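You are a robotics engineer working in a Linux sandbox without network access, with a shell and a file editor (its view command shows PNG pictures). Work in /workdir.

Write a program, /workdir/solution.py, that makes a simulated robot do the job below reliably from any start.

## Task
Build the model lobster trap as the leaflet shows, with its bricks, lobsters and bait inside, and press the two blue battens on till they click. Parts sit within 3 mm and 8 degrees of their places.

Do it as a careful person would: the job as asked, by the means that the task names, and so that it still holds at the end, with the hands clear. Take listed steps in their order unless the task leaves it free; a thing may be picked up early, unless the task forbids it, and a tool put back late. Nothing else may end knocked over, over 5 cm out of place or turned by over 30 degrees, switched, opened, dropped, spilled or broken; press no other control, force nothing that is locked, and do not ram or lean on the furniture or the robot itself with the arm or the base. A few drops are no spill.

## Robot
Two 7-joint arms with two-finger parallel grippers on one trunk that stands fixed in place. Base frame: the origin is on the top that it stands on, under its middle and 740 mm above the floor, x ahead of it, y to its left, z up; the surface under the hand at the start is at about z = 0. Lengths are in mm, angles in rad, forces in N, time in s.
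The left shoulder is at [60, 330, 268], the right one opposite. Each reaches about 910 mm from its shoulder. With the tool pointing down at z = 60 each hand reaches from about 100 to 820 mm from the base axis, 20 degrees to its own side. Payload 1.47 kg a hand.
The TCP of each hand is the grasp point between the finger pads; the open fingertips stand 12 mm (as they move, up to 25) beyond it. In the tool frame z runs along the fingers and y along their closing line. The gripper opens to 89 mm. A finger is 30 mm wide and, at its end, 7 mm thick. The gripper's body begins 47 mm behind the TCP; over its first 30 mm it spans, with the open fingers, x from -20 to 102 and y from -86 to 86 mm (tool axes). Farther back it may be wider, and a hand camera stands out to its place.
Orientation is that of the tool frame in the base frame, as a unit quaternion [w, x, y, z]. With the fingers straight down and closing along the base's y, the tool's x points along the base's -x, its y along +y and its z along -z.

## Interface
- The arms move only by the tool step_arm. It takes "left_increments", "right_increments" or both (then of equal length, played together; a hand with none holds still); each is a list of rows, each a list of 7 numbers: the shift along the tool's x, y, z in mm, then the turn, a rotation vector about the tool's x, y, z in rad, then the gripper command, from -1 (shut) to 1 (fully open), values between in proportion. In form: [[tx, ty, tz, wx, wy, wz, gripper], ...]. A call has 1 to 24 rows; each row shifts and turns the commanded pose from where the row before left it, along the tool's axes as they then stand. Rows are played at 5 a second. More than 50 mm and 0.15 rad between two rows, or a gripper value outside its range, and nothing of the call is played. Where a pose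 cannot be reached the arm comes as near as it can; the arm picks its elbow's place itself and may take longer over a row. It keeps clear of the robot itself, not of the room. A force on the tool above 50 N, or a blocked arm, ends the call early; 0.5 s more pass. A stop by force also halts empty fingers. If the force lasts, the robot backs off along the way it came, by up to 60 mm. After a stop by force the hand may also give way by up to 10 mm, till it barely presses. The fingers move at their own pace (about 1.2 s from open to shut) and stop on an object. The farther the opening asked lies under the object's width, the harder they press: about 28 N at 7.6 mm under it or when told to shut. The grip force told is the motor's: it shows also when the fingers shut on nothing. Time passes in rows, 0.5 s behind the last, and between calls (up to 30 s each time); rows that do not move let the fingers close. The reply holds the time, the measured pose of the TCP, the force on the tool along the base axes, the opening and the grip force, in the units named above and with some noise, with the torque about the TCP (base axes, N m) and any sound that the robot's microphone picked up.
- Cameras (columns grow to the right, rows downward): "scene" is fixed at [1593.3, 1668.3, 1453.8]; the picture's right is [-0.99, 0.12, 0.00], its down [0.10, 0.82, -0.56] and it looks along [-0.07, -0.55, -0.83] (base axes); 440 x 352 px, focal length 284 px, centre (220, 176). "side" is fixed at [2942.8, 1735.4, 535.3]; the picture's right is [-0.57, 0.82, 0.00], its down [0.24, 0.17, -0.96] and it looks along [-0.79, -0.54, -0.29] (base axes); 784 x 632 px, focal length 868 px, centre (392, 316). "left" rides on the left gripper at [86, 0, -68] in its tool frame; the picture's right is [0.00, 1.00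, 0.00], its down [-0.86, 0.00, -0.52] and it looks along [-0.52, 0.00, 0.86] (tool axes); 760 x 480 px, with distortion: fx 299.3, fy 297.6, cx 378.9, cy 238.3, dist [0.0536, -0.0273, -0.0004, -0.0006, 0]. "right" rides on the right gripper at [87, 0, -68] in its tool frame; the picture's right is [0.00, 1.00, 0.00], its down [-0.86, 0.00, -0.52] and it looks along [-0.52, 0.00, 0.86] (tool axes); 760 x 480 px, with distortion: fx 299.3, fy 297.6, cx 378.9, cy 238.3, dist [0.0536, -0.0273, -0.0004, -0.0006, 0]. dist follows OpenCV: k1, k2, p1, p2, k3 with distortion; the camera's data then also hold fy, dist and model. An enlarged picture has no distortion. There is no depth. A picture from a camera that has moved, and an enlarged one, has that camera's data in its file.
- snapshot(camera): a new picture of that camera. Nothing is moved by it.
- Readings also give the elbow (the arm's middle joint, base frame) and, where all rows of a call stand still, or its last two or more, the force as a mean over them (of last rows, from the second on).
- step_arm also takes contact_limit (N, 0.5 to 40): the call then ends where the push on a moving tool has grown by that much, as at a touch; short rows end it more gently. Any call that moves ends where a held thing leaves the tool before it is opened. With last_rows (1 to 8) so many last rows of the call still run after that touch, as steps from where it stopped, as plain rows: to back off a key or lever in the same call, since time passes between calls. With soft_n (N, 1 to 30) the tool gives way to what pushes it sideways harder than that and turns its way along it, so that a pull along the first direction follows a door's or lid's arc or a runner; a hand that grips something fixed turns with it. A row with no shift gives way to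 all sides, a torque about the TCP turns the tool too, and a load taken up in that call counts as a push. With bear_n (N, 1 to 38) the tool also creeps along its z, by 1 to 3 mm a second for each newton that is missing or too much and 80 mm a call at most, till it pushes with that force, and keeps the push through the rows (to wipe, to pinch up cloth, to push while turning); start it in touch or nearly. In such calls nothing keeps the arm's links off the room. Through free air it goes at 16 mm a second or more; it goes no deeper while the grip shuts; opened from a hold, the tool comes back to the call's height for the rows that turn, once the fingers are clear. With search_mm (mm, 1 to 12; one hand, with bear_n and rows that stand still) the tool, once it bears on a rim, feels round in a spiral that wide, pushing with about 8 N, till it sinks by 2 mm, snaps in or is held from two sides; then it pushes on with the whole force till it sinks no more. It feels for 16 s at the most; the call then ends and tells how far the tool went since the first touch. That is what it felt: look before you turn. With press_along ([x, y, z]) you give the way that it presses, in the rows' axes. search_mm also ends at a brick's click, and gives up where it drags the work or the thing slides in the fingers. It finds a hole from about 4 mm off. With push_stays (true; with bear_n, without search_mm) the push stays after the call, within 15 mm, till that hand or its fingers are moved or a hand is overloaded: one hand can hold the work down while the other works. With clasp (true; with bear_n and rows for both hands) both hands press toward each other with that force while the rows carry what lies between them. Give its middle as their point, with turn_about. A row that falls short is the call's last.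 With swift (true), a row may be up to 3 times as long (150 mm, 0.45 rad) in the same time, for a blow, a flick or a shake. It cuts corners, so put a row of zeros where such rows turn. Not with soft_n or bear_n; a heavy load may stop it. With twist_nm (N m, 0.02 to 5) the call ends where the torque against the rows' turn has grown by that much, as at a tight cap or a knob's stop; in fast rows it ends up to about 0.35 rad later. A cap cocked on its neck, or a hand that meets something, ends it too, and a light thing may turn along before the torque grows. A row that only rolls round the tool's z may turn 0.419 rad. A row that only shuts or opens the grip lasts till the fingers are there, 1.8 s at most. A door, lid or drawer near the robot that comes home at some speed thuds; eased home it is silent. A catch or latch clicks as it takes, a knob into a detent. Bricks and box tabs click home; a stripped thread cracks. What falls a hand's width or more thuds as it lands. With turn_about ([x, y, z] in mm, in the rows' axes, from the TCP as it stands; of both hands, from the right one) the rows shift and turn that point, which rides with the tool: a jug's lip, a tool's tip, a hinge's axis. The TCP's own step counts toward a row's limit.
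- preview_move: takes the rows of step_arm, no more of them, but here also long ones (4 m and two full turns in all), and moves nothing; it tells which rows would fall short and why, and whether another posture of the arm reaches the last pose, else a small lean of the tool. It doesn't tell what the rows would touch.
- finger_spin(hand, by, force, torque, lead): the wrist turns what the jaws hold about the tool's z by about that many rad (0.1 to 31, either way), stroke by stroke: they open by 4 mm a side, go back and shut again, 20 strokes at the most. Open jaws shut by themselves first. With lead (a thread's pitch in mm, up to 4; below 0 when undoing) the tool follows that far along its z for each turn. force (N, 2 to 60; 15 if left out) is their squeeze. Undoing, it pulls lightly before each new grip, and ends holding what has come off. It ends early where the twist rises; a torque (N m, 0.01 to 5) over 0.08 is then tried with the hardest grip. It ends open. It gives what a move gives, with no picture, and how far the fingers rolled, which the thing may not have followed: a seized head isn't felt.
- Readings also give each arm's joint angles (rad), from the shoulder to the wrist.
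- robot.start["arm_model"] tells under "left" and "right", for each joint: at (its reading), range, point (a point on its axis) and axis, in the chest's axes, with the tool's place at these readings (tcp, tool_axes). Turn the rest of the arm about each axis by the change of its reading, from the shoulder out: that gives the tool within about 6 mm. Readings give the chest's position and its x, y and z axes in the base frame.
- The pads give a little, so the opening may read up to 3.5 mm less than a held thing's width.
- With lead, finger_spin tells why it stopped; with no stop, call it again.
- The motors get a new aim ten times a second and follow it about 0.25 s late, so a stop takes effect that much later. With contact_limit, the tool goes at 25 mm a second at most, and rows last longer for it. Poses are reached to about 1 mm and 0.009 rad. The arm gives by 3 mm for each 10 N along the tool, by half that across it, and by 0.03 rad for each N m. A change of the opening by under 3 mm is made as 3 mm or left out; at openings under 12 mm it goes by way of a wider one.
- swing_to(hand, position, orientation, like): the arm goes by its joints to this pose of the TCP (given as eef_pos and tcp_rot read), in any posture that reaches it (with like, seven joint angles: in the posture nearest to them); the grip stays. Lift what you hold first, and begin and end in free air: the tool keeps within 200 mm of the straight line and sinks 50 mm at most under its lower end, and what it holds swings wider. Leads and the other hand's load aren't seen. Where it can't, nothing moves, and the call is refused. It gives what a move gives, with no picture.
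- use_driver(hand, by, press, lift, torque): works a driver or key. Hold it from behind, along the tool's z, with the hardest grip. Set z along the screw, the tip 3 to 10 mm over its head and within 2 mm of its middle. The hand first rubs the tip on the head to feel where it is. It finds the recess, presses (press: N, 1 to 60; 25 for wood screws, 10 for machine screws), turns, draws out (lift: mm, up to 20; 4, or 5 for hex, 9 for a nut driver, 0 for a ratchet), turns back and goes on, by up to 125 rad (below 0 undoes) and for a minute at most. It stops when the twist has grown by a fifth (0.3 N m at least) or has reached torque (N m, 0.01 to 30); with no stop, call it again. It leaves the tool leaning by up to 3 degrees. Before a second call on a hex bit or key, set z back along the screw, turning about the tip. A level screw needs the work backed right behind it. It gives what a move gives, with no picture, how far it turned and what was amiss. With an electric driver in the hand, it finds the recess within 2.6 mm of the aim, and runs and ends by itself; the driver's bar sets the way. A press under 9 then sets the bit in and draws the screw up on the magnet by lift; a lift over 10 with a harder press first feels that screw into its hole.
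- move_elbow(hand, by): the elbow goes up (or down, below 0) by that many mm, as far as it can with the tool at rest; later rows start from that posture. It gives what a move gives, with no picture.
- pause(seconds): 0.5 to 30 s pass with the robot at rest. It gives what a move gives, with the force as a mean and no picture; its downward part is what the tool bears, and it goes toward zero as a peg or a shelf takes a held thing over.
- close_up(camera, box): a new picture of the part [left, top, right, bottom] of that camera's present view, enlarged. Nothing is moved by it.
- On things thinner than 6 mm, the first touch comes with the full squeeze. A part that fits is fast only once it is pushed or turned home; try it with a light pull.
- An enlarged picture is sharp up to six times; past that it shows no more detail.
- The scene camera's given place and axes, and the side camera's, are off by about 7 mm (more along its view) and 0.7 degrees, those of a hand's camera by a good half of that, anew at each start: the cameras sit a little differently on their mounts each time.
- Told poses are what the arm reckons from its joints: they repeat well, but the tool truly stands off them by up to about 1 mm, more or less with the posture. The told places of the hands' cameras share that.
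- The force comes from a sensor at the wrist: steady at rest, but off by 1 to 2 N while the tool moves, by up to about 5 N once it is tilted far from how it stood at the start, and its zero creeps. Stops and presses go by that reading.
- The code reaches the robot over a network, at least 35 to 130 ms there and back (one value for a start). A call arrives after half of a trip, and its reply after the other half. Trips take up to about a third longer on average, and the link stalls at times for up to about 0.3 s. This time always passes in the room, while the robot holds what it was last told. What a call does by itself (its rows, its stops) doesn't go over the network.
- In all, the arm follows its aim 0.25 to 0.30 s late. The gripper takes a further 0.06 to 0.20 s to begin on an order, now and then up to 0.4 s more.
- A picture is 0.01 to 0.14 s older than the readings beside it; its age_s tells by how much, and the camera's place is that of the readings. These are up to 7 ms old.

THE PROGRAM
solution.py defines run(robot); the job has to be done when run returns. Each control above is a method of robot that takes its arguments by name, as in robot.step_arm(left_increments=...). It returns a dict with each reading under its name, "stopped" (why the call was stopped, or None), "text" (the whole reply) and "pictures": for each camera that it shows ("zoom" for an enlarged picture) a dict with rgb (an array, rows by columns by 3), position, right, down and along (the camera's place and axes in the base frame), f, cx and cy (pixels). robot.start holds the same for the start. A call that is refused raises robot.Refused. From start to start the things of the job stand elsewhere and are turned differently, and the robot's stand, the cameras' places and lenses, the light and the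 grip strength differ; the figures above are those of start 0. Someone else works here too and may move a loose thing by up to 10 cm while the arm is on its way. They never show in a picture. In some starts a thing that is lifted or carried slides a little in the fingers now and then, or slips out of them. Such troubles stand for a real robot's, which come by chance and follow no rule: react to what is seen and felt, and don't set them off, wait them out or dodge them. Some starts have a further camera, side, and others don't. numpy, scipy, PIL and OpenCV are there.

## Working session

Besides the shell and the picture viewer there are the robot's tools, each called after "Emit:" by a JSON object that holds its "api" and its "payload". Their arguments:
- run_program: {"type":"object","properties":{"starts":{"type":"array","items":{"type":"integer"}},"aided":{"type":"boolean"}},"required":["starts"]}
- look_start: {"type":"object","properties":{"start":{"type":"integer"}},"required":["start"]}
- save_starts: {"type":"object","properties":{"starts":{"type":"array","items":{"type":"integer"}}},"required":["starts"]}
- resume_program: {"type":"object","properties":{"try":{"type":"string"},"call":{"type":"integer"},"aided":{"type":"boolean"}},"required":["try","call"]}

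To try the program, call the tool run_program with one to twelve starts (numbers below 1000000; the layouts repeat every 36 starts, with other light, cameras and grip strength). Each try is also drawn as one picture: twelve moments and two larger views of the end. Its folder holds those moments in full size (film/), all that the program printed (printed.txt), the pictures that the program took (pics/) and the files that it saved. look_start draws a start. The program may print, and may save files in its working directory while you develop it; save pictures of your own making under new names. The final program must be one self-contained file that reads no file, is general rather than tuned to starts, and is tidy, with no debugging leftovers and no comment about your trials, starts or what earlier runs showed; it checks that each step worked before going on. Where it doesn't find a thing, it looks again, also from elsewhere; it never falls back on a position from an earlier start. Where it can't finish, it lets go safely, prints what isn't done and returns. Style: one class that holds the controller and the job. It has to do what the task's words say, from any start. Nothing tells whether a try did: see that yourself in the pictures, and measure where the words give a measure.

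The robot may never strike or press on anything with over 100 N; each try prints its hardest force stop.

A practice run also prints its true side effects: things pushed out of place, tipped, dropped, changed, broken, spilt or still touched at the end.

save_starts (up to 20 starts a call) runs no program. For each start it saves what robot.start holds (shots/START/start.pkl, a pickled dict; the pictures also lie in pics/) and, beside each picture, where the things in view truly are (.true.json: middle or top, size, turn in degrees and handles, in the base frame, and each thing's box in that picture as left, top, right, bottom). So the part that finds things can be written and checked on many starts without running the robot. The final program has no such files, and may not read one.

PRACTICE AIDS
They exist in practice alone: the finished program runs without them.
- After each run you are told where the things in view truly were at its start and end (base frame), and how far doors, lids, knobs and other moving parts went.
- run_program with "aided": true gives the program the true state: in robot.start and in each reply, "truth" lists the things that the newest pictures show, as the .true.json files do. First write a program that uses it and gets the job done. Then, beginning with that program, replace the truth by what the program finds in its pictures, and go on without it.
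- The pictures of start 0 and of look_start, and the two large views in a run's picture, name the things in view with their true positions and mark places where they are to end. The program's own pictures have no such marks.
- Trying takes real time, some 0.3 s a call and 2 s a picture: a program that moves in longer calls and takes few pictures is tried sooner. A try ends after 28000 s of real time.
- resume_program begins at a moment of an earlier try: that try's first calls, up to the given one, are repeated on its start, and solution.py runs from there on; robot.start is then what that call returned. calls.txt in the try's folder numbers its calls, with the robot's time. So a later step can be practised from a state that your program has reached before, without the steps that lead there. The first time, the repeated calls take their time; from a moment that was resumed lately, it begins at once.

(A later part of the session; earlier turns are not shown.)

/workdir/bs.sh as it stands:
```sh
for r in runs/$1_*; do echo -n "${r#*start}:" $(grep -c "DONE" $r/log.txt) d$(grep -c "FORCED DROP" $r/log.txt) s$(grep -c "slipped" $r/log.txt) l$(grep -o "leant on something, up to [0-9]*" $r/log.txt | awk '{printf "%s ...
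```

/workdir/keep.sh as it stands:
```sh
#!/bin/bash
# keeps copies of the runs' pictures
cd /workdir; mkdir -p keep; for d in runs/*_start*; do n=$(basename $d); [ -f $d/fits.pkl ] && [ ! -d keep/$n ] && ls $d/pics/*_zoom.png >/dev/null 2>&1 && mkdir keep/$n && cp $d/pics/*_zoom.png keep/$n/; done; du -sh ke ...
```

Emit:
{"api": "run_program", "payload": {"starts": [382,383,384,385,386,387,388,389,390,391,392,393], "aided": true}}

```text
start 382: the program ran to its end; ended at 906 s after 480 calls; force stops 0; side effects: none; picture: runs/050_start382/film.png
truly, at the start (base frame, mm): trap floor middle [519.0, 51.0, 23.0], turned 90.0 degrees; side panel middle [431.0, -256.0, 52.0], turned 93.0 degrees; side panel middle [381.0, -259.0, 52.0], turned 93.0 degrees; top lath middle [627.0, -246.0, 30.0], turned 93.0 degrees; top lath middle [581.0, -248.0, 30.0], turned 93.0 degrees; top lath middle [535.0, -251.0, 30.0], turned 93.0 degrees; top lath middle [489.0, -253.0, 30.0], turned 93.0 degrees; end frame middle [425.0, 266.0, 61.0], turned 94.0 degrees; end frame middle [418.0, 356.0, 61.0], turned 94.0 degrees; net frame middle [422.0, 311.0, 53.0], turned 94.0 degrees; ballast brick middle [692.0, 298.0, 14.0], turned 102.0 degrees; toy lobster middle [623.0, 306.0, 21.0], turned 94.0 degrees; ballast brick middle [543.0, 365.0, 27.0], turned 94.0 degrees; toy lobster middle [614.0, 416.0, 21.0], turned 94.0 degrees; bait bead middle [543.0, 435.0, 32.0], turned 94.0 degrees; model buoy middle [539.0, 485.0, 53.0], turned 94.0 degrees
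truly, at the end (base frame, mm): trap floor middle [519.0, 51.0, 23.0], turned 90.0 degrees; side panel middle [599.0, 52.0, 55.0], turned 90.0 degrees; side panel middle [439.0, 51.0, 55.0], turned 90.0 degrees; top lath middle [501.0, 51.0, 107.0], turned 91.0 degrees; top lath middle [573.0, 51.0, 107.0], turned 91.0 degrees; top lath middle [537.0, 52.0, 107.0], turned 90.0 degrees; top lath middle [466.0, 51.0, 107.0], turned 90.0 degrees; end frame middle [518.0, 166.0, 64.0], turned 90.0 degrees; end frame middle [520.0, -64.0, 64.0], turned -90.0 degrees; net frame middle [519.0, 51.0, 56.0], turned 90.0 degrees; ballast brick middle [467.0, -6.0, 15.0], turned 90.0 degrees; toy lobster middle [555.0, 107.0, 19.0], turned 90.0 degrees; ballast brick middle [573.0, -6.0, 15.0], turned 90.0 degrees; toy lobster middle [482.0, 107.0, 19.0], turned 91.0 degrees; bait bead middle [519.0, -6.0, 20.0], turned -67.0 degrees; model buoy middle [519.0, 51.0, 138.0], turned 162.0 degrees

start 383: the program ran to its end; ended at 1025 s after 494 calls; force stops 0; side effects: none; picture: runs/050_start383/film.png
truly, at the start (base frame, mm): trap floor middle [461.0, 7.0, 23.0], turned -129.0 degrees; side panel middle [614.0, -276.0, 52.0], turned 142.0 degrees; side panel middle [583.0, -315.0, 52.0], turned 142.0 degrees; top lath middle [733.0, -120.0, 30.0], turned 142.0 degrees; top lath middle [705.0, -157.0, 30.0], turned 142.0 degrees; top lath middle [677.0, -193.0, 30.0], turned 142.0 degrees; top lath middle [649.0, -230.0, 30.0], turned 142.0 degrees; end frame middle [262.0, 71.0, 61.0], turned 135.0 degrees; end frame middle [198.0, 134.0, 61.0], turned 135.0 degrees; net frame middle [230.0, 102.0, 53.0], turned 135.0 degrees; ballast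 brick middle [359.0, 127.0, 27.0], turned 125.0 degrees; toy lobster middle [385.0, 230.0, 21.0], turned 135.0 degrees; ballast brick middle [286.0, 223.0, 27.0], turned 135.0 degrees; toy lobster middle [307.0, 308.0, 21.0], turned 135.0 degrees; bait bead middle [240.0, 276.0, 32.0], turned 135.0 degrees; model buoy middle [205.0, 311.0, 53.0], turned 135.0 degrees
truly, at the end (base frame, mm): trap floor middle [461.0, 7.0, 23.0], turned -129.0 degrees; side panel middle [399.0, 58.0, 55.0], turned 51.0 degrees; side panel middle [523.0, -43.0, 55.0], turned 51.0 degrees; top lath middle [504.0, -27.0, 107.0], turned 51.0 degrees; top lath middle [475.0, -4.0, 107.0], turned -129.0 degrees; top lath middle [447.0, 19.0, 107.0], turned 51.0 degrees; top lath middle [420.0, 41.0, 107.0], turned -129.0 degrees; end frame middle [534.0, 96.0, 64.0], turned 51.0 degrees; end frame middle [389.0, -82.0, 64.0], turned 51.0 degrees; net frame middle [462.0, 7.0, 56.0], turned 51.0 degrees; ballast brick middle [457.0, 85.0, 15.0], turned -129.0 degrees; toy lobster middle [398.0, -14.0, 19.0], turned -129.0 degrees; ballast brick middle [538.0, 18.0, 15.0], turned 50.0 degrees; toy lobster middle [453.0, -58.0, 19.0], turned -129.0 degrees; bait bead middle [498.0, 52.0, 20.0], turned 104.0 degrees; model buoy middle [462.0, 7.0, 138.0], turned -160.0 degrees

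start 384: the program ran to its end; ended at 934 s after 484 calls; force stops 0; side effects: none; picture: runs/050_start384/film.png
truly, at the start (base frame, mm): trap floor middle [499.0, -47.0, 23.0], turned 92.0 degrees; side panel middle [435.0, -337.0, 52.0], turned 84.0 degrees; side panel middle [385.0, -332.0, 52.0], turned 84.0 degrees; top lath middle [630.0, -357.0, 30.0], turned 84.0 degrees; top lath middle [584.0, -353.0, 30.0], turned 84.0 degrees; top lath middle [538.0, -348.0, 30.0], turned 84.0 degrees; top lath middle [493.0, -343.0, 30.0], turned 84.0 degrees; end frame middle [433.0, 164.0, 61.0], turned 93.0 degrees; end frame middle [427.0, 254.0, 61.0], turned 93.0 degrees; net frame middle [430.0, 209.0, 53.0], turned 93.0 degrees; ballast brick middle [566.0, 170.0, 27.0], turned 115.0 degrees; toy lobster middle [631.0, 201.0, 21.0], turned 93.0 degrees; ballast brick middle [552.0, 261.0, 27.0], turned 93.0 degrees; toy lobster middle [625.0, 311.0, 21.0], turned 93.0 degrees; bait bead middle [553.0, 331.0, 32.0], turned 93.0 degrees; model buoy middle [550.0, 381.0, 53.0], turned 93.0 degrees
truly, at the end (base frame, mm): trap floor middle [499.0, -47.0, 23.0], turned 92.0 degrees; side panel middle [579.0, -45.0, 55.0], turned 92.0 degrees; side panel middle [419.0, -50.0, 55.0], turned 92.0 degrees; top lath middle [554.0, -46.0, 107.0], turned 92.0 degrees; top lath middle [518.0, -47.0, 107.0], turned 92.0 degrees; top lath middle [446.0, -49.0, 107.0], turned 92.0 degrees; top lath middle [482.0, -48.0, 107.0], turned 92.0 degrees; end frame middle [503.0, -162.0, 64.0], turned 92.0 degrees; end frame middle [496.0, 67.0, 64.0], turned 92.0 degrees; net frame middle [500.0, -47.0, 56.0], turned -88.0 degrees; ballast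 brick middle [554.0, -103.0, 15.0], turned -88.0 degrees; toy lobster middle [534.0, 9.0, 19.0], turned 91.0 degrees; ballast brick middle [448.0, -107.0, 15.0], turned 91.0 degrees; toy lobster middle [462.0, 7.0, 19.0], turned 92.0 degrees; bait bead middle [502.0, -105.0, 20.0], turned -112.0 degrees; model buoy middle [500.0, -48.0, 138.0], turned 151.0 degrees

start 385: the program ran to its end; ended at 941 s after 496 calls; force stops 0; side effects: none; picture: runs/050_start385/film.png
truly, at the start (base frame, mm): trap floor middle [524.0, 16.0, 23.0], turned 85.0 degrees; side panel middle [430.0, -275.0, 52.0], turned 88.0 degrees; side panel middle [380.0, -274.0, 52.0], turned 88.0 degrees; top lath middle [626.0, -281.0, 30.0], turned 88.0 degrees; top lath middle [580.0, -280.0, 30.0], turned 88.0 degrees; top lath middle [534.0, -278.0, 30.0], turned 88.0 degrees; top lath middle [488.0, -277.0, 30.0], turned 88.0 degrees; end frame middle [435.0, 215.0, 61.0], turned 90.0 degrees; end frame middle [435.0, 305.0, 61.0], turned 90.0 degrees; net frame middle [435.0, 260.0, 53.0], turned 90.0 degrees; ballast brick middle [712.0, 311.0, 12.0], turned -77.0 degrees; toy lobster middle [635.0, 240.0, 21.0], turned 90.0 degrees; ballast brick middle [547.0, 290.0, 27.0], turned 75.0 degrees; toy lobster middle [635.0, 350.0, 21.0], turned 90.0 degrees; bait bead middle [583.0, 228.0, 32.0], turned 92.0 degrees; model buoy middle [558.0, 508.0, 15.0], turned 3.0 degrees
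truly, at the end (base frame, mm): trap floor middle [524.0, 16.0, 23.0], turned 84.0 degrees; side panel middle [604.0, 9.0, 55.0], turned 84.0 degrees; side panel middle [445.0, 24.0, 55.0], turned 84.0 degrees; top lath middle [471.0, 22.0, 107.0], turned 84.0 degrees; top lath middle [543.0, 15.0, 107.0], turned -96.0 degrees; top lath middle [507.0, 18.0, 107.0], turned -95.0 degrees; top lath middle [578.0, 12.0, 107.0], turned -96.0 degrees; end frame middle [536.0, 131.0, 64.0], turned 84.0 degrees; end frame middle [514.0, -98.0, 64.0], turned -96.0 degrees; net frame middle [524.0, 16.0, 56.0], turned 84.0 degrees; ballast brick middle [466.0, -35.0, 15.0], turned -96.0 degrees; toy lobster middle [566.0, 69.0, 19.0], turned 85.0 degrees; ballast brick middle [572.0, -46.0, 15.0], turned 85.0 degrees; toy lobster middle [494.0, 75.0, 19.0], turned 85.0 degrees; bait bead middle [519.0, -41.0, 20.0], turned 175.0 degrees; model buoy middle [524.0, 16.0, 138.0], turned 99.0 degrees

start 386: the program ran to its end; ended at 882 s after 464 calls; force stops 0; side effects: none; picture: runs/050_start386/film.png
truly, at the start (base frame, mm): trap floor middle [483.0, 52.0, 23.0], turned 89.0 degrees; side panel middle [435.0, -229.0, 52.0], turned 89.0 degrees; side panel middle [385.0, -229.0, 52.0], turned 89.0 degrees; top lath middle [631.0, -233.0, 30.0], turned 89.0 degrees; top lath middle [585.0, -232.0, 30.0], turned 89.0 degrees; top lath middle [539.0, -231.0, 30.0], turned 89.0 degrees; top lath middle [493.0, -230.0, 30.0], turned 89.0 degrees; end frame middle [431.0, 260.0, 61.0], turned 87.0 degrees; end frame middle [435.0, 350.0, 61.0], turned 87.0 degrees; net frame middle [433.0, 305.0, 53.0], turned 87.0 degrees; ballast brick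 middle [684.0, 467.0, 27.0], turned 11.0 degrees; toy lobster middle [632.0, 276.0, 21.0], turned 87.0 degrees; ballast brick middle [560.0, 344.0, 27.0], turned 87.0 degrees; toy lobster middle [637.0, 386.0, 21.0], turned 87.0 degrees; bait bead middle [577.0, 266.0, 32.0], turned -156.0 degrees; model buoy middle [571.0, 464.0, 53.0], turned 87.0 degrees
truly, at the end (base frame, mm): trap floor middle [483.0, 52.0, 23.0], turned 89.0 degrees; side panel middle [404.0, 54.0, 55.0], turned 89.0 degrees; side panel middle [563.0, 50.0, 55.0], turned 89.0 degrees; top lath middle [429.0, 53.0, 107.0], turned 89.0 degrees; top lath middle [501.0, 51.0, 107.0], turned 89.0 degrees; top lath middle [537.0, 50.0, 107.0], turned 89.0 degrees; top lath middle [466.0, 52.0, 107.0], turned 89.0 degrees; end frame middle [486.0, 167.0, 64.0], turned 89.0 degrees; end frame middle [481.0, -63.0, 64.0], turned -91.0 degrees; net frame middle [483.0, 52.0, 56.0], turned 89.0 degrees; ballast brick middle [535.0, -7.0, 15.0], turned -91.0 degrees; toy lobster middle [449.0, 109.0, 19.0], turned 89.0 degrees; ballast brick middle [430.0, -4.0, 15.0], turned 89.0 degrees; toy lobster middle [520.0, 107.0, 19.0], turned 89.0 degrees; bait bead middle [483.0, -5.0, 20.0], turned -113.0 degrees; model buoy middle [484.0, 52.0, 138.0], turned 169.0 degrees

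start 387: the program ran to its end; ended at 835 s after 445 calls; force stops 0; side effects: none; picture: runs/050_start387/film.png
truly, at the start (base frame, mm): trap floor middle [456.0, -44.0, 23.0], turned 4.0 degrees; side panel middle [438.0, -330.0, 52.0], turned 92.0 degrees; side panel middle [388.0, -331.0, 52.0], turned 92.0 degrees; top lath middle [634.0, -324.0, 30.0], turned 92.0 degrees; top lath middle [588.0, -325.0, 30.0], turned 92.0 degrees; top lath middle [542.0, -327.0, 30.0], turned 92.0 degrees; top lath middle [496.0, -328.0, 30.0], turned 92.0 degrees; end frame middle [419.0, 162.0, 61.0], turned 89.0 degrees; end frame middle [420.0, 252.0, 61.0], turned 89.0 degrees; net frame middle [419.0, 207.0, 53.0], turned 89.0 degrees; ballast brick middle [544.0, 166.0, 27.0], turned 89.0 degrees; toy lobster middle [619.0, 185.0, 21.0], turned 89.0 degrees; ballast brick middle [545.0, 251.0, 27.0], turned 89.0 degrees; toy lobster middle [621.0, 295.0, 21.0], turned 89.0 degrees; bait bead middle [564.0, 307.0, 32.0], turned -2.0 degrees; model buoy middle [552.0, 371.0, 53.0], turned 89.0 degrees
truly, at the end (base frame, mm): trap floor middle [456.0, -44.0, 23.0], turned 4.0 degrees; side panel middle [461.0, -124.0, 55.0], turned 4.0 degrees; side panel middle [451.0, 36.0, 55.0], turned 4.0 degrees; top lath middle [453.0, 10.0, 107.0], turned 4.0 degrees; top lath middle [456.0, -26.0, 107.0], turned -176.0 degrees; top lath middle [458.0, -62.0, 107.0], turned -176.0 degrees; top lath middle [460.0, -98.0, 107.0], turned -176.0 degrees; end frame middle [571.0, -36.0, 64.0], turned -176.0 degrees; end frame middle [341.0, -52.0, 64.0], turned 4.0 degrees; net frame middle [456.0, -44.0, 56.0], turned -176.0 degrees; ballast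 brick middle [396.0, 5.0, 15.0], turned 4.0 degrees; toy lobster middle [510.0, -4.0, 19.0], turned 3.0 degrees; ballast brick middle [403.0, -101.0, 15.0], turned 4.0 degrees; toy lobster middle [515.0, -77.0, 19.0], turned 4.0 degrees; bait bead middle [398.0, -49.0, 20.0], turned 84.0 degrees; model buoy middle [456.0, -44.0, 138.0], turned 79.0 degrees

start 388: the program ran to its end; ended at 918 s after 482 calls; force stops 0; side effects: none; picture: runs/050_start388/film.png
truly, at the start (base frame, mm): trap floor middle [485.0, -28.0, 23.0], turned 93.0 degrees; side panel middle [435.0, -354.0, 52.0], turned 98.0 degrees; side panel middle [386.0, -360.0, 52.0], turned 98.0 degrees; top lath middle [630.0, -328.0, 30.0], turned 98.0 degrees; top lath middle [584.0, -334.0, 30.0], turned 98.0 degrees; top lath middle [539.0, -340.0, 30.0], turned 98.0 degrees; top lath middle [493.0, -346.0, 30.0], turned 98.0 degrees; end frame middle [423.0, 170.0, 61.0], turned 88.0 degrees; end frame middle [425.0, 260.0, 61.0], turned 88.0 degrees; net frame middle [424.0, 215.0, 53.0], turned 88.0 degrees; ballast brick middle [708.0, 350.0, 12.0], turned -96.0 degrees; toy lobster middle [623.0, 189.0, 21.0], turned 88.0 degrees; ballast brick middle [560.0, 240.0, 27.0], turned -134.0 degrees; toy lobster middle [627.0, 299.0, 21.0], turned 88.0 degrees; bait bead middle [539.0, 314.0, 32.0], turned -88.0 degrees; model buoy middle [559.0, 376.0, 53.0], turned 88.0 degrees
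truly, at the end (base frame, mm): trap floor middle [485.0, -29.0, 23.0], turned 93.0 degrees; side panel middle [565.0, -25.0, 55.0], turned 93.0 degrees; side panel middle [405.0, -33.0, 55.0], turned -87.0 degrees; top lath middle [431.0, -32.0, 107.0], turned 92.0 degrees; top lath middle [503.0, -29.0, 107.0], turned 93.0 degrees; top lath middle [467.0, -30.0, 107.0], turned 93.0 degrees; top lath middle [539.0, -27.0, 107.0], turned 92.0 degrees; end frame middle [480.0, 85.0, 64.0], turned 92.0 degrees; end frame middle [490.0, -144.0, 64.0], turned -87.0 degrees; net frame middle [485.0, -29.0, 56.0], turned -87.0 degrees; ballast brick middle [435.0, -89.0, 15.0], turned -87.0 degrees; toy lobster middle [519.0, 29.0, 19.0], turned 92.0 degrees; ballast brick middle [541.0, -84.0, 15.0], turned -87.0 degrees; toy lobster middle [447.0, 25.0, 19.0], turned 93.0 degrees; bait bead middle [488.0, -86.0, 20.0], turned 117.0 degrees; model buoy middle [485.0, -29.0, 138.0], turned -102.0 degrees

start 389: the program ran to its end; ended at 1201 s after 600 calls; force stops 0; side effects: none; picture: runs/050_start389/film.png
truly, at the start (base frame, mm): trap floor middle [580.0, -59.0, 23.0], turned 1.0 degrees; side panel middle [435.0, -339.0, 52.0], turned 84.0 degrees; side panel middle [386.0, -333.0, 52.0], turned 84.0 degrees; top lath middle [630.0, -360.0, 30.0], turned 84.0 degrees; top lath middle [584.0, -355.0, 30.0], turned 84.0 degrees; top lath middle [539.0, -350.0, 30.0], turned 84.0 degrees; top lath middle [493.0, -345.0, 30.0], turned 84.0 degrees; end frame middle [435.0, 165.0, 61.0], turned 90.0 degrees; end frame middle [435.0, 255.0, 61.0], turned 90.0 degrees; net frame middle [435.0, 210.0, 53.0], turned 90.0 degrees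; ballast brick middle [560.0, 170.0, 27.0], turned 90.0 degrees; toy lobster middle [635.0, 190.0, 21.0], turned 90.0 degrees; ballast brick middle [560.0, 255.0, 27.0], turned 90.0 degrees; toy lobster middle [635.0, 300.0, 21.0], turned 90.0 degrees; bait bead middle [541.0, 318.0, 32.0], turned 46.0 degrees; model buoy middle [618.0, 459.0, 15.0], turned 177.0 degrees
truly, at the end (base frame, mm): trap floor middle [580.0, -59.0, 23.0], turned 1.0 degrees; side panel middle [582.0, -138.0, 55.0], turned -179.0 degrees; side panel middle [578.0, 21.0, 55.0], turned 1.0 degrees; top lath middle [579.0, -5.0, 107.0], turned -179.0 degrees; top lath middle [580.0, -41.0, 107.0], turned -179.0 degrees; top lath middle [580.0, -77.0, 107.0], turned -179.0 degrees; top lath middle [581.0, -113.0, 107.0], turned -179.0 degrees; end frame middle [695.0, -56.0, 64.0], turned -179.0 degrees; end frame middle [465.0, -61.0, 64.0], turned -179.0 degrees; net frame middle [580.0, -59.0, 56.0], turned -179.0 degrees; ballast brick middle [521.0, -6.0, 15.0], turned 1.0 degrees; toy lobster middle [637.0, -94.0, 19.0], turned 2.0 degrees; ballast brick middle [524.0, -113.0, 15.0], turned 1.0 degrees; toy lobster middle [635.0, -22.0, 19.0], turned 1.0 degrees; bait bead middle [523.0, -61.0, 20.0], turned 157.0 degrees; model buoy middle [580.0, -59.0, 138.0], turned -9.0 degrees

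start 390: the program ran to its end; ended at 896 s after 458 calls; force stops 0; side effects: none; picture: runs/050_start390/film.png
truly, at the start (base frame, mm): trap floor middle [474.0, -41.0, 23.0], turned 87.0 degrees; side panel middle [428.0, -340.0, 52.0], turned 85.0 degrees; side panel middle [379.0, -335.0, 52.0], turned 85.0 degrees; top lath middle [624.0, -357.0, 30.0], turned 85.0 degrees; top lath middle [578.0, -353.0, 30.0], turned 85.0 degrees; top lath middle [532.0, -349.0, 30.0], turned 85.0 degrees; top lath middle [486.0, -345.0, 30.0], turned 85.0 degrees; end frame middle [431.0, 161.0, 61.0], turned 92.0 degrees; end frame middle [428.0, 251.0, 61.0], turned 92.0 degrees; net frame middle [429.0, 206.0, 53.0], turned 92.0 degrees; ballast brick middle [555.0, 170.0, 27.0], turned 92.0 degrees; toy lobster middle [630.0, 192.0, 21.0], turned 92.0 degrees; ballast brick middle [540.0, 227.0, 27.0], turned 171.0 degrees; toy lobster middle [627.0, 302.0, 21.0], turned 92.0 degrees; bait bead middle [573.0, 354.0, 32.0], turned -122.0 degrees; model buoy middle [626.0, 386.0, 33.0], turned -130.0 degrees
truly, at the end (base frame, mm): trap floor middle [473.0, -41.0, 23.0], turned 87.0 degrees; side panel middle [553.0, -45.0, 55.0], turned 87.0 degrees; side panel middle [393.0, -36.0, 55.0], turned 87.0 degrees; top lath middle [419.0, -38.0, 107.0], turned 87.0 degrees; top lath middle [492.0, -42.0, 107.0], turned 87.0 degrees; top lath middle [528.0, -43.0, 107.0], turned 87.0 degrees; top lath middle [455.0, -40.0, 107.0], turned 87.0 degrees; end frame middle [480.0, 74.0, 64.0], turned 87.0 degrees; end frame middle [467.0, -156.0, 64.0], turned -93.0 degrees; net frame middle [473.0, -41.0, 56.0], turned -93.0 degrees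; ballast brick middle [417.0, -96.0, 15.0], turned 87.0 degrees; toy lobster middle [512.0, 13.0, 19.0], turned 87.0 degrees; ballast brick middle [523.0, -101.0, 15.0], turned 87.0 degrees; toy lobster middle [440.0, 17.0, 19.0], turned 87.0 degrees; bait bead middle [470.0, -99.0, 20.0], turned -148.0 degrees; model buoy middle [473.0, -41.0, 138.0], turned 96.0 degrees

start 391: the program ran to its end; ended at 1081 s after 538 calls; force stops 0; side effects: none; picture: runs/050_start391/film.png
truly, at the start (base frame, mm): trap floor middle [503.0, 72.0, 23.0], turned 175.0 degrees; side panel middle [434.0, -206.0, 52.0], turned 82.0 degrees; side panel middle [384.0, -199.0, 52.0], turned 82.0 degrees; top lath middle [628.0, -235.0, 30.0], turned 82.0 degrees; top lath middle [582.0, -228.0, 30.0], turned 82.0 degrees; top lath middle [537.0, -222.0, 30.0], turned 82.0 degrees; top lath middle [491.0, -215.0, 30.0], turned 82.0 degrees; end frame middle [435.0, 265.0, 61.0], turned 90.0 degrees; end frame middle [435.0, 355.0, 61.0], turned 90.0 degrees; net frame middle [435.0, 310.0, 53.0], turned 90.0 degrees; ballast brick middle [719.0, 425.0, 12.0], turned 95.0 degrees; toy lobster middle [635.0, 290.0, 21.0], turned 90.0 degrees; ballast brick middle [560.0, 355.0, 27.0], turned 90.0 degrees; toy lobster middle [635.0, 400.0, 21.0], turned 90.0 degrees; bait bead middle [565.0, 425.0, 32.0], turned 90.0 degrees; model buoy middle [565.0, 475.0, 53.0], turned 90.0 degrees
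truly, at the end (base frame, mm): trap floor middle [504.0, 72.0, 23.0], turned 175.0 degrees; side panel middle [498.0, -7.0, 55.0], turned 175.0 degrees; side panel middle [511.0, 152.0, 55.0], turned -5.0 degrees; top lath middle [500.0, 19.0, 107.0], turned 175.0 degrees; top lath middle [503.0, 55.0, 107.0], turned 175.0 degrees; top lath middle [509.0, 127.0, 107.0], turned 175.0 degrees; top lath middle [506.0, 90.0, 107.0], turned 175.0 degrees; end frame middle [390.0, 82.0, 64.0], turned -5.0 degrees; end frame middle [619.0, 63.0, 64.0], turned -5.0 degrees; net frame middle [504.0, 72.0, 56.0], turned -5.0 degrees; ballast brick middle [557.0, 14.0, 15.0], turned 175.0 degrees; toy lobster middle [445.0, 41.0, 19.0], turned 175.0 degrees; ballast brick middle [565.0, 120.0, 15.0], turned 175.0 degrees; toy lobster middle [450.0, 113.0, 19.0], turned 175.0 degrees; bait bead middle [562.0, 67.0, 20.0], turned 47.0 degrees; model buoy middle [504.0, 72.0, 138.0], turned -28.0 degrees

start 392: the program ran to its end; ended at 832 s after 450 calls; force stops 0; side effects: none; picture: runs/050_start392/film.png
truly, at the start (base frame, mm): trap floor middle [539.0, 61.0, 23.0], turned 84.0 degrees; side panel middle [429.0, -255.0, 52.0], turned 90.0 degrees; side panel middle [379.0, -255.0, 52.0], turned 90.0 degrees; top lath middle [625.0, -255.0, 30.0], turned 90.0 degrees; top lath middle [579.0, -255.0, 30.0], turned 90.0 degrees; top lath middle [533.0, -255.0, 30.0], turned 90.0 degrees; top lath middle [487.0, -255.0, 30.0], turned 90.0 degrees; end frame middle [420.0, 267.0, 61.0], turned 90.0 degrees; end frame middle [420.0, 357.0, 61.0], turned 90.0 degrees; net frame middle [420.0, 312.0, 53.0], turned 90.0 degrees; ballast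 brick middle [686.0, 246.0, 20.0], turned 169.0 degrees; toy lobster middle [620.0, 292.0, 21.0], turned 90.0 degrees; ballast brick middle [564.0, 320.0, 27.0], turned -98.0 degrees; toy lobster middle [620.0, 402.0, 21.0], turned 90.0 degrees; bait bead middle [540.0, 427.0, 32.0], turned -73.0 degrees; model buoy middle [550.0, 477.0, 53.0], turned 90.0 degrees
truly, at the end (base frame, mm): trap floor middle [539.0, 61.0, 23.0], turned 84.0 degrees; side panel middle [619.0, 52.0, 55.0], turned -96.0 degrees; side panel middle [460.0, 69.0, 55.0], turned 84.0 degrees; top lath middle [522.0, 63.0, 107.0], turned 84.0 degrees; top lath middle [558.0, 59.0, 107.0], turned 84.0 degrees; top lath middle [486.0, 67.0, 107.0], turned 84.0 degrees; top lath middle [594.0, 55.0, 107.0], turned 84.0 degrees; end frame middle [552.0, 175.0, 64.0], turned 84.0 degrees; end frame middle [527.0, -54.0, 64.0], turned 84.0 degrees; net frame middle [540.0, 61.0, 56.0], turned 84.0 degrees; ballast brick middle [481.0, 9.0, 15.0], turned -96.0 degrees; toy lobster middle [582.0, 113.0, 19.0], turned 84.0 degrees; ballast brick middle [586.0, -2.0, 15.0], turned -96.0 degrees; toy lobster middle [510.0, 120.0, 19.0], turned 84.0 degrees; bait bead middle [533.0, 3.0, 20.0], turned 87.0 degrees; model buoy middle [540.0, 61.0, 138.0], turned -164.0 degrees

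start 393: the program ran to its end; ended at 856 s after 456 calls; force stops 0; side effects: none; picture: runs/050_start393/film.png
truly, at the start (base frame, mm): trap floor middle [529.0, -46.0, 23.0], turned 74.0 degrees; side panel middle [449.0, -348.0, 52.0], turned 89.0 degrees; side panel middle [399.0, -348.0, 52.0], turned 89.0 degrees; top lath middle [645.0, -351.0, 30.0], turned 89.0 degrees; top lath middle [599.0, -350.0, 30.0], turned 89.0 degrees; top lath middle [553.0, -350.0, 30.0], turned 89.0 degrees; top lath middle [507.0, -349.0, 30.0], turned 89.0 degrees; end frame middle [435.0, 165.0, 61.0], turned 90.0 degrees; end frame middle [435.0, 255.0, 61.0], turned 90.0 degrees; net frame middle [435.0, 210.0, 53.0], turned 90.0 degrees; ballast brick middle [569.0, 149.0, 27.0], turned 143.0 degrees; toy lobster middle [635.0, 190.0, 21.0], turned 90.0 degrees; ballast brick middle [560.0, 255.0, 27.0], turned 90.0 degrees; toy lobster middle [635.0, 300.0, 21.0], turned 90.0 degrees; bait bead middle [543.0, 326.0, 32.0], turned -144.0 degrees; model buoy middle [565.0, 375.0, 53.0], turned 90.0 degrees
truly, at the end (base frame, mm): trap floor middle [529.0, -46.0, 23.0], turned 75.0 degrees; side panel middle [607.0, -67.0, 55.0], turned 75.0 degrees; side panel middle [453.0, -24.0, 55.0], turned 75.0 degrees; top lath middle [477.0, -31.0, 107.0], turned 75.0 degrees; top lath middle [512.0, -41.0, 107.0], turned 75.0 degrees; top lath middle [581.0, -60.0, 107.0], turned 75.0 degrees; top lath middle [547.0, -51.0, 107.0], turned 75.0 degrees; end frame middle [499.0, -157.0, 64.0], turned -105.0 degrees; end frame middle [559.0, 65.0, 64.0], turned 75.0 degrees; net frame middle [530.0, -46.0, 56.0], turned 75.0 degrees;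 ballast brick middle [566.0, -116.0, 15.0], turned 74.0 degrees; toy lobster middle [510.0, 18.0, 19.0], turned 74.0 degrees; ballast brick middle [463.0, -87.0, 15.0], turned 74.0 degrees; toy lobster middle [579.0, -2.0, 19.0], turned 75.0 degrees; bait bead middle [515.0, -102.0, 20.0], turned -112.0 degrees; model buoy middle [530.0, -47.0, 138.0], turned 139.0 degrees
```

```bash
cd /workdir && ./keep.sh >/dev/null 2>&1; bash bs.sh 050; grep -H "SETBACK" runs/050_*/log.txt | cut -c6-170; cat runs/050_*/printed.txt; for r in runs/050_*; do echo -n "$(grep -c 'heard: snap' $r/log.txt) "; done; awk '$1>=305 && $1<=312' runs/049_start373/log.txt | cut -c1-190
```

```text
382: 17 d0 s0 l | 383: 17 d0 s0 l | 384: 17 d0 s1 l | 385: 17 d0 s0 l | 386: 17 d0 s0 l | 387: 17 d0 s0 l11,8,4, | 388: 17 d0 s0 l | 389: 17 d0 s3 l | 390: 17 d0 s0 l | 391: 17 d0 s3 l | 392: 17 d0 s0 l | 393: 17 d0 s0 l | 
050_start383/log.txt:62 185 70 516      SETBACK swing_to was refused: it found no way there; nothing moved
050_start383/log.txt:136 335 80 756    SETBACK the brick isn't where it was
050_start384/log.txt:124 294 74 694    SETBACK the brick isn't where it was
050_start384/log.txt:318 646 106 1272   SETBACK the lath slipped out of the fingers
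050_start385/log.txt:57 174 67 496    SETBACK the bead isn't where it was
050_start386/log.txt:120 293 73 663    SETBACK the brick isn't where it was
050_start389/log.txt:171 378 80 818    SETBACK the side panel slipped out of the fingers
050_start389/log.txt:399 783 119 1491    SETBACK the buoy slipped out of the fingers
050_start389/log.txt:449 905 128 1649    SETBACK the buoy slipped out of the fingers
050_start389/log.txt:528 1052 141 1913    SETBACK the batten isn't where it was
050_start389/log.txt:540 1083 143 1949    SETBACK the batten isn't where it was
050_start391/log.txt:220 497 95 999    SETBACK the side panel slipped out of the fingers
050_start391/log.txt:353 758 117 1418    SETBACK the lath slipped out of the fingers
050_start391/log.txt:370 796 121 1462    SETBACK the lath slipped out of the fingers
050_start393/log.txt:86 228 71 601     SETBACK swing_to was refused: it found no way there; nothing moved
2 2 2 2 2 2 2 2 2 2 2 2 305 610 101 1114   #192 trap [110, 111] sh 0.76 ti 0.95 n 883 d [-0.1  -0.04 -0.04] deg [0.02 0.03 0.03]
305 610 101 1114   #193 lath [110, 111] sh 0.92 ti 1.00 n 321 d [-0.08  0.26  0.39] deg [-0.24 -0.01  0.08]
305 610 101 1114   #194 lath [110, 111] sh 0.90 ti 1.00 n 321 d [-0.11  0.29  0.94] deg [-0.53  0.06  0.08]
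305 610 101 1114   lower [505.36  67.54 128.13] False
306 612 101 1117    > step r 3 8 [505.1  67.3 146.5] e [0.3 0.2 0.1] F [0.1 0.4 0.5] g 18.2 q3 0.15 q7 2.47 L63 
307 615 101 1126    > step r 8 6 [505.   68.2 129.3] e [-0.6  0.4 -2.7] F [0.  0.2 1. ] g 18.2 q3 0.19 q7 2.49 L59 stopped in row 8 (right hand): TOUCH
307 615 101 1126   release
308 616 101 1131    > step r 1  [505.1  67.7 129.3] e [ 0.5 -0.2 -0. ] F [0.  0.2 0.7] g 23.1 q3 0.19 q7 2.49 L59 
309 619 101 1133    > step r 7  [505.4  67.2 165.7] e [ 0.9 -0.5 -0.6] F [-0.1  0.2  0.6] g 23.1 q3 0.19 q7 2.48 L63 
309 619 101 1133  confirm right  [  0. -18. 102.]
311 619 101 1135   #195 trap [113] sh 0.80 ti 0.93 n 790 d [-0.   -0.32  0.3 ] deg [ 0.01  0.03 -0.01]
311 619 101 1135   #196 trap [112] sh 0.74 ti 0.94 n 631 d [0.22 0.18 0.02] deg [0.07 0.   0.03]
311 619 101 1136   #197 lath [112, 113] sh 0.84 ti 1.00 n 404 d [ 0.18 -0.07  1.85] deg [-0.65 -0.28 -0.22]
311 619 101 1136   SETBACK the lath doesn't sit in its seat
311 619 101 1136  recover
312 620 101 1137   > step l 2  [461.2 202.6 341.7] e [ 0.1  0.  -0. ] F [ 0.2 -1.  -1.7] g 88.8 q3 0.03 q7 2.37 L68 
```

```bash
cd /workdir && grep -n -B7 -A4 "leant" runs/050_start387/log.txt | grep -v " #[0-9]" | cut -c1-290; grep -B4 -A2 "leant" runs/049_start375/log.txt | grep -v " #[0-9]"| cut -c1-290; grep "locate #1 leaflet" runs/050_start387/log.txt runs/049_start375/log.txt | cut -c1-200
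```

```text
587-326 643 105 1295   plan right 1.07 18 28 [ 634.7  -324.09   29.42] z [ 0. -0. -1.] to [453.22  10.02 106.  ] z [ 0.  0. -1.] True
588-326 643 105 1295   pick   True
589-326 643 105 1295    park left False 
590-327 648 105 1299     > step l 16  [380.3 520.  379.7] e [-0.1  0.3  0.3] F [-0.2 -0.4  0.2] g 88.7 q3 -0.28 q7 1.65 L93 
591-327 648 105 1300    swing right [ 629.97 -324.13  354.97] 0.75
592-328 651 105 1302     > step r 10  [454.2 -26.5 354.6] e [-0.6 -0.5  0.5] F [ 0.   0.4 -0.1] g 28.5 q3 0.26 q7 0.60 L47 
593-329 652 105 1303     > step r 2  [454.2 -26.5 354.5] e [-0.6 -0.5  0.6] F [ 0.   0.4 -0.1] g 28.5 q3 0.26 q7 0.60 L47 
594:330 655 105 1307     > swin r 0  [ 630.3 -324.3  355.3] e [155.4 309.1  -3. ] F [-0.2  0.7 -0.1] g 28.5 q3 0.71 q7 -1.43 L21 the right upper arm leant on something, up to 11 N
595-331 658 105 1310    > step r 10  [ 634.4 -323.9  165. ] e [ 0.2 -0.3 -0. ] F [-0.3  0.5 -0.4] g 28.5 q3 0.65 q7 -1.38 L22 
596-331 658 105 1310    watch left lath [453.22  10.02 110.  ] [  0.   0. -19.]
597-332 662 105 1313     > step l 15  [533.3 148.7 341.7] e [-0.5  0.  -0.1] F [-0.4 -0.3  0. ] g 88.7 q3 0.13 q7 1.40 L86 
599:334 666 105 1320    > step r 20 8 [ 634.8 -323.8   66.8] e [0.3 0.6 1.2] F [-0.3  0.8 -0.1] g 28.5 q3 0.59 q7 -1.31 L19 the right upper arm leant on something, up to 8 N
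601-336 667 105 1322    > step r 1 8 [ 633.8 -324.7   62. ] e [-0.4 -0.4  0.1] F [-0.1  0.4 -0.4] g 28.5 q3 0.58 q7 -1.30 L19 
602:337 668 105 1324    > step r 3 8 [ 634.8 -323.9   52.4] e [0.3 0.6 0.1] F [-0.2  0.4 -0.3] g 28.5 q3 0.58 q7 -1.29 L19 the right upper arm leant on something, up to 4 N
603-338 670 105 1327    > step r 1  [ 635.  -324.    52.6] e [ 0.2  0.8 -0.1] F [ 0.1  0.3 -0.1] g 18.0 q3 0.58 q7 -1.29 L19 
604-339 672 105 1331    > step r 11  [ 633.6 -324.5  167. ] e [-0.2 -0.6 -0.2] F [ 0.   0.3 -0.6] g 18.0 q3 0.66 q7 -1.38 L23 
605-339 672 105 1331  insert
606-340 676 105 1339   > step r 16  [452.4   9.5 167.7] e [-0.9  0.5 -1. ] F [ 0.   0.1 -0.5] g 18.0 q3 0.70 q7 0.79 L25 
122 290 75 664   plan left 1.22 56 66 [559.48 354.53  26.17] z [ 0.  0. -1.] to [576.5   -3.87  14.  ] z [ 0. -0. -1.] True
122 290 75 664   pick   True
123 297 75 671    > step l 17  [558.4 354.6 165.3] e [-1.1 -0.1 -0.4] F [ 0.  -0.7 -0.5] g 65.5 q3 -0.22 q7 -0.08 L66 
123 297 75 671    watch right brick [576.5   -3.87  23.  ] [  0.     0.   -12.61]
124 299 75 673     > step r 8  [ 492.9 -148.7  165.7] e [ 0.2 -0.  -0.2] F [0.4 0.3 0.3] g 88.9 q3 0.58 q7 2.11 L27 the right upper arm leant on something, up to 6 N
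126 304 75 679    > step l 21 8 [558.7 354.4  64.7] e [-0.8  0.1 -0.3] F [ 0.1 -0.6 -0.4] g 65.5 q3 -0.19 q7 -0.11 L60 
```

```bash
cd /workdir && for r in runs/04[0-9]_* runs/05*; do [ -f $r/log.txt ] && grep -q leant $r/log.txt && echo "$r layout $(( ${r#*start} % 36 )) $(grep -o 'leant on something, up to [0-9]*' $r/log.txt | awk '{printf "%s,",$6}') $(grep 'locate #1 leaflet' $r/log.txt | sed 's/.*7\] //' | cut -c1-32)"; done; sed -n 170,356p src/f_job.py
```

```text
runs/041_start293 layout 5 4, 
runs/043_start315 layout 27 9, 0.63/0.69[194. -37. 135.] 0.45/0
runs/043_start316 layout 28 5, 0.88/0.63[197. -26. 136.] 0.64/0
runs/043_start320 layout 32 25,24, 0.87/0.65[210. -14. 136.] 0.61/0
runs/044_start325 layout 1 4,7,6, 0.90/0.69[172.  21. 136.] 0.61/0
runs/044_start330 layout 6 14,15, 0.81/0.69[230. 145. 136.] 0.59/0
runs/045_start339 layout 15 7, 0.86/0.71[177. -24. 136.] 0.63/0
runs/045_start340 layout 16 5, 0.83/0.68[177. -24. 136.] 0.64/0
runs/049_start375 layout 15 6, 
runs/050_start387 layout 27 11,8,4, 

    def send(self, hand, rows, **options):
        """Plays twists as rows and tells whether all of them ran."""
        rows = [[*map(float, row), 2 * self.opening[hand] / OPEN - 1] for row in rows]
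        for first in range(0, len(rows), 24):
            if self.call("step_arm", **{hand + "_increments": rows[first:first + 24]}, **options)["stopped"]:
                self.aim[hand] = self.tool(hand)
                return False
        return True

    def play(self, hand, path, **options):
        """Moves through a list of poses, one a row, and tells whether the last one was reached."""
        start, self.aim[hand] = self.aim[hand], path[-1]
        return self.send(hand, [twist_between(a, b) for a, b in zip([start] + path, path)], **options)

    def feel_to(self, hand, target, step=5.0, force=8):
        """Moves slowly from where the tool truly is to a pose, and tells whether nothing was touched on the way."""
        self.aim[hand] = self.tool(hand)
        return self.play(hand, glide(self.aim[hand], target, step), contact_limit=force)

    def set_fingers(self, hand, opening):
        self.opening[hand] = opening
        self.send(hand, np.zeros((1, 6)))

    def outline(self, hand):
        """Points on the hand and on what it carries, in the tool's axes."""
        points = [thinned(part, 250) for part in hand_points(self.gap(hand), self.gap(hand))]
        if self.carries(hand):
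            form = self.load.thing.sort.shape
            points.append(apply(self.load.pose, np.vstack([form.corners, thinned(form.edges[:, :3], 150)])))
        return np.vstack(points)

    def lifted(self, hand, tool, level=CRUISE):
        """A tool pose, raised till all of the hand and its load is above a level."""
        return shifted(tool, Z * max(0, level - apply(tool, self.outline(hand))[:, 2].min()))

    def balls(self, hand, joints):
        """Balls that cover an arm with its hand and load, for rows of joint angles."""
        own = HAND_BALLS
        if self.carries(hand):
            corners = corners_of(Record(sort=self.load.thing.sort, pose=self.load.pose))
            own = np.vstack([own, np.c_[corners, np.full(len(corners), 20)]])
        arm = self.arm[hand]
        return np.concatenate([link_balls(arm, joints), moved_balls(arm_state(arm, joints)[0], own)], 1)

    def tall(self):
        """Balls along the upper edges of the leaflet, which stands as high as the shoulders."""
        edges = [apply(sheet.pose, sheet.sort.shape.edges[::5, :3]) for sheet in self.loose("leaflet")]
        points = np.vstack(edges + [Z * 1e4])
        return np.pad(points[points[:, 2] > 170], ((0, 0), (0, 1)))

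    def surroundings(self):
        """Height maps that keep the hands, and the arms' links, off everything that stands round them."""
        bodies = self.bodies()
        return relief(bodies + [(TRUNK, pose())], (400, 0), 900, 10, 18), relief(bodies, (400, 0), 900, 15, 62)

    def margins(self, hand, tools, joints, grounds, others):
        """For poses of an arm: how far it stays above the things, off the other arm's balls and off the leaflet."""
        points, balls = self.outline(hand), self.balls(hand, joints)
        links = balls[:, 6:19, :3] - Z * balls[:, 6:19, 3:]
        above = headroom(grounds[0], np.array([apply(tool, points) for tool in tools]))
        above = np.minimum(above, headroom(grounds[1], links) + 15)
        return above, ball_gap(balls, others), link_gap(self.arm[hand], joints, self.tall())

    def route(self, hand, target, low, spacing, berth):
        """A path to a pose above the things that the arm can follow freely, or None. It keeps a spacing from the
        other arm, and ends so that the arm can go on down to a low pose a berth away from the leaflet."""
        arm, start, grounds = self.arm[hand], self.aim[hand], self.surroundings()
        others = self.balls(other(hand), self.joints(other(hand))[None])[0]
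        _, (spaced,), (offset,) = self.margins(hand, [start], self.joints(hand)[None], grounds, others)
        least = min(0.1, leeway(arm, self.joints(hand)) - 0.01)
        for level, winding in product((CRUISE, 210, 310), (0, 1, -1)):
            up, over = self.lifted(hand, start, level), self.lifted(hand, target, level)
            rise, across = glide(start, up, 25) + [up], glide(up, over, 42, winding) + [over]
            path = rise + across + glide(over, target, 25) + [target]
            joints = None if cuts_in(arm, path) else follow(arm, self.joints(hand), path + glide(target, low, 50))
            if joints is None or link_gap(arm, joints[len(path) - 1:], self.tall()).min() < berth:
                continue
            joints = joints[:len(path)]
            if leeway(arm, joints).min() < least or abs(joints[-1, 2]) > MOST_SWIVEL:
                continue
            clear, apart, off = self.margins(hand, path, joints, grounds, others)
            if clear[len(rise):].min() > 12 and apart.min() > min(spacing, spaced - 2) \
                    and off.min() > min(0.6 * berth, offset - 1, berth) and sag(arm, joints[-1]) < MOST_SAG:
                return path
        return None

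    def swing(self, hand, target, swivel=0.0):
        """Goes high up and then to a pose by the joints, into a new posture. The arm is drawn in where it would be
        stretched, and while it passes the leaflet."""
        high = drawn_in(self.arm[hand], self.lifted(hand, self.aim[hand], SWING_LEVEL), 570)
        if path := self.route(hand, high, high, 0, 0):
            self.play(hand, path)
        self.rise(hand, SWING_LEVEL)
        arm, joints, stops = self.arm[hand], self.joints(hand), [(target, swivel)]
        way = np.linspace(joints, postures(arm, target[None], swivel)[0][0], 12)[1:-1]
        if link_gap(arm, way, self.tall()).min() < 18:
            stops[:0] = (drawn_in(arm, self.aim[hand], 430), joints[2]), (drawn_in(arm, target, 430), swivel)
        for tool, roll in stops:
            x, y, z, w = Rotation.from_matrix(tool[:3, :3]).as_quat().tolist()
            reply = self.call("swing_to", hand=hand, position=tool[:3, 3].tolist(), orientation=[w, x, y, z],
                              like=postures(arm, tool[None], roll)[0][0].tolist())
            self.aim[hand] = self.tool(hand) if reply["stopped"] else tool
            if reply["stopped"]:
                raise Setback(reply["stopped"])

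    def crowds(self, hand, path):
        """Whether a path takes an arm up to the other one."""
        joints = follow(self.arm[hand], self.joints(hand), path)
        others = self.balls(other(hand), self.joints(other(hand))[None])[0]
        gaps = ball_gap(moved_balls(path, HAND_BALLS) if joints is None else self.balls(hand, joints), others)
        return gaps.min() < min(gaps[0] - 8, 0)

    def rise(self, hand, level=CRUISE):
        """Lifts the hand straight up, slowly at first, to a level and clear of what stands round it.
        An arm that is above it makes way; if it can't, the hand feels its way."""
        level = max(level, relief(self.bodies(), self.aim[hand][:3, 3], 45, 5, 5).heights.max() + 15)
        top = self.lifted(hand, self.aim[hand], level)
        heights = np.cumsum(np.minimum(3 * 1.3 ** np.arange(30), 25))
        path = [shifted(self.aim[hand], Z * z) for z in heights[heights < top[2, 3] - self.aim[hand][2, 3]]]
        path += [top, top]
        if self.crowds(hand, path) and self.aim[other(hand)][2, 3] > path[0][2, 3] and not self.carries(other(hand)):
            with suppress(NoWay):
                self.park(other(hand), False)
        if not self.play(hand, path, **({"contact_limit": 8} if self.crowds(hand, path) else {})):
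            raise Setback("the hand was stopped while it rose")
        self.aim[hand] = self.tool(hand)

    def retreat(self, hand):
        """Draws an empty hand away from what lies between its fingers."""
        passing = self.load and np.linalg.norm((self.aim[hand] - self.aim[other(hand)])[:3, 3]) < 150
        if passing or abs(self.aim[hand][2, 1]) > 0.1:
            self.feel_to(hand, backed(self.aim[hand], 100))
        self.rise(hand)

    def raise_elbow(self, hand):
        """Brings the elbow back on top, unless that takes the arm close to the leaflet."""
        arm, joints = self.arm[hand], self.joints(hand)
        way = np.linspace(joints, postures(arm, self.aim[hand][None])[0][0], 4)
        gaps, low = link_gap(arm, way, self.tall()), sag(arm, joints)
        worthwhile = (2 if gaps[0] < 45 else 6) < low < MOST_SAG and abs(joints[2]) < MOST_SWIVEL
        if worthwhile and gaps[1:].min() > min(gaps[0], 20):
            self.call("move_elbow", hand=hand, by=float(low + 10))

    def travel(self, hand, target, make_way=True, low=None):
        """Goes to a pose above the things. If need be the other arm makes way, and this one takes a new posture."""
        low = target if low is None else low
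        joints, _, gaps = clear_postures(self.arm[hand], np.array([target, low]), self.tall())
        spacing, berth, swivel = 20, np.clip(0.8 * gaps.min() - 3, -2, 20), max(joints[:, 2], key=abs)
        path = self.route(hand, target, low, spacing, berth)
        if path is None and make_way and not self.carries(other(hand)):
            shoulder = self.arm[other(hand)].points[0]
            crowded = min(np.linalg.norm((end[:3, 3] - shoulder)[:2]) for end in (self.aim[hand], target)) < 290
            with suppress(NoWay):
                self.park(other(hand), False, crowded)
            spacing = 0 if crowded else spacing
            path = self.route(hand, target, low, spacing, berth)
        if path is None:
            high = self.lifted(hand, target, SWING_LEVEL)
            stops = np.array([drawn_in(self.arm[hand], high, radius) for radius in (570, 490, 410)])
            self.swing(hand, stops[np.argmax(postures(self.arm[hand], stops, swivel)[1] > 0)], swivel)
            path = self.route(hand, target, low, spacing, np.clip(berth - 6, -2, 4))
        if path is None or not self.play(hand, path) or np.linalg.norm((self.tool(hand) - target)[:3, 3]) > 15:
            self.aim[hand] = self.tool(hand)
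            raise NoWay("there is no free way for the arm")
        self.raise_elbow(hand)

    def hover(self, hand, low, standoff=0):
        """Goes to a pose clear above the things, from which the hand can come down to a low one."""
        tool = self.lifted(hand, backed(low, standoff))
        lack = 15 - headroom(self.surroundings()[0], apply(tool, self.outline(hand)))
        self.travel(hand, shifted(tool, Z * max(lack, 0)), low=low)

    @contextmanager
    def trying(self, tool):
        """Shuns a tool pose from now on if what is done there fails."""
        try:
            yield
        except Setback:
            self.shunned.append(tool)
            raise

    def park(self, hand, make_way=True, far=False):
        """Takes a hand out of the way; far, the whole arm leans aside and leaves room round its shoulder."""
        place = np.multiply((-20, 790, 490) if far else (380, 520, 380), (1, HANDS[hand], 1))
        options = np.array([pose(place, DOWN, yaw) for yaw in np.arange(12) * np.pi / 6])
        joints, room = postures(self.arm[hand], options)
```

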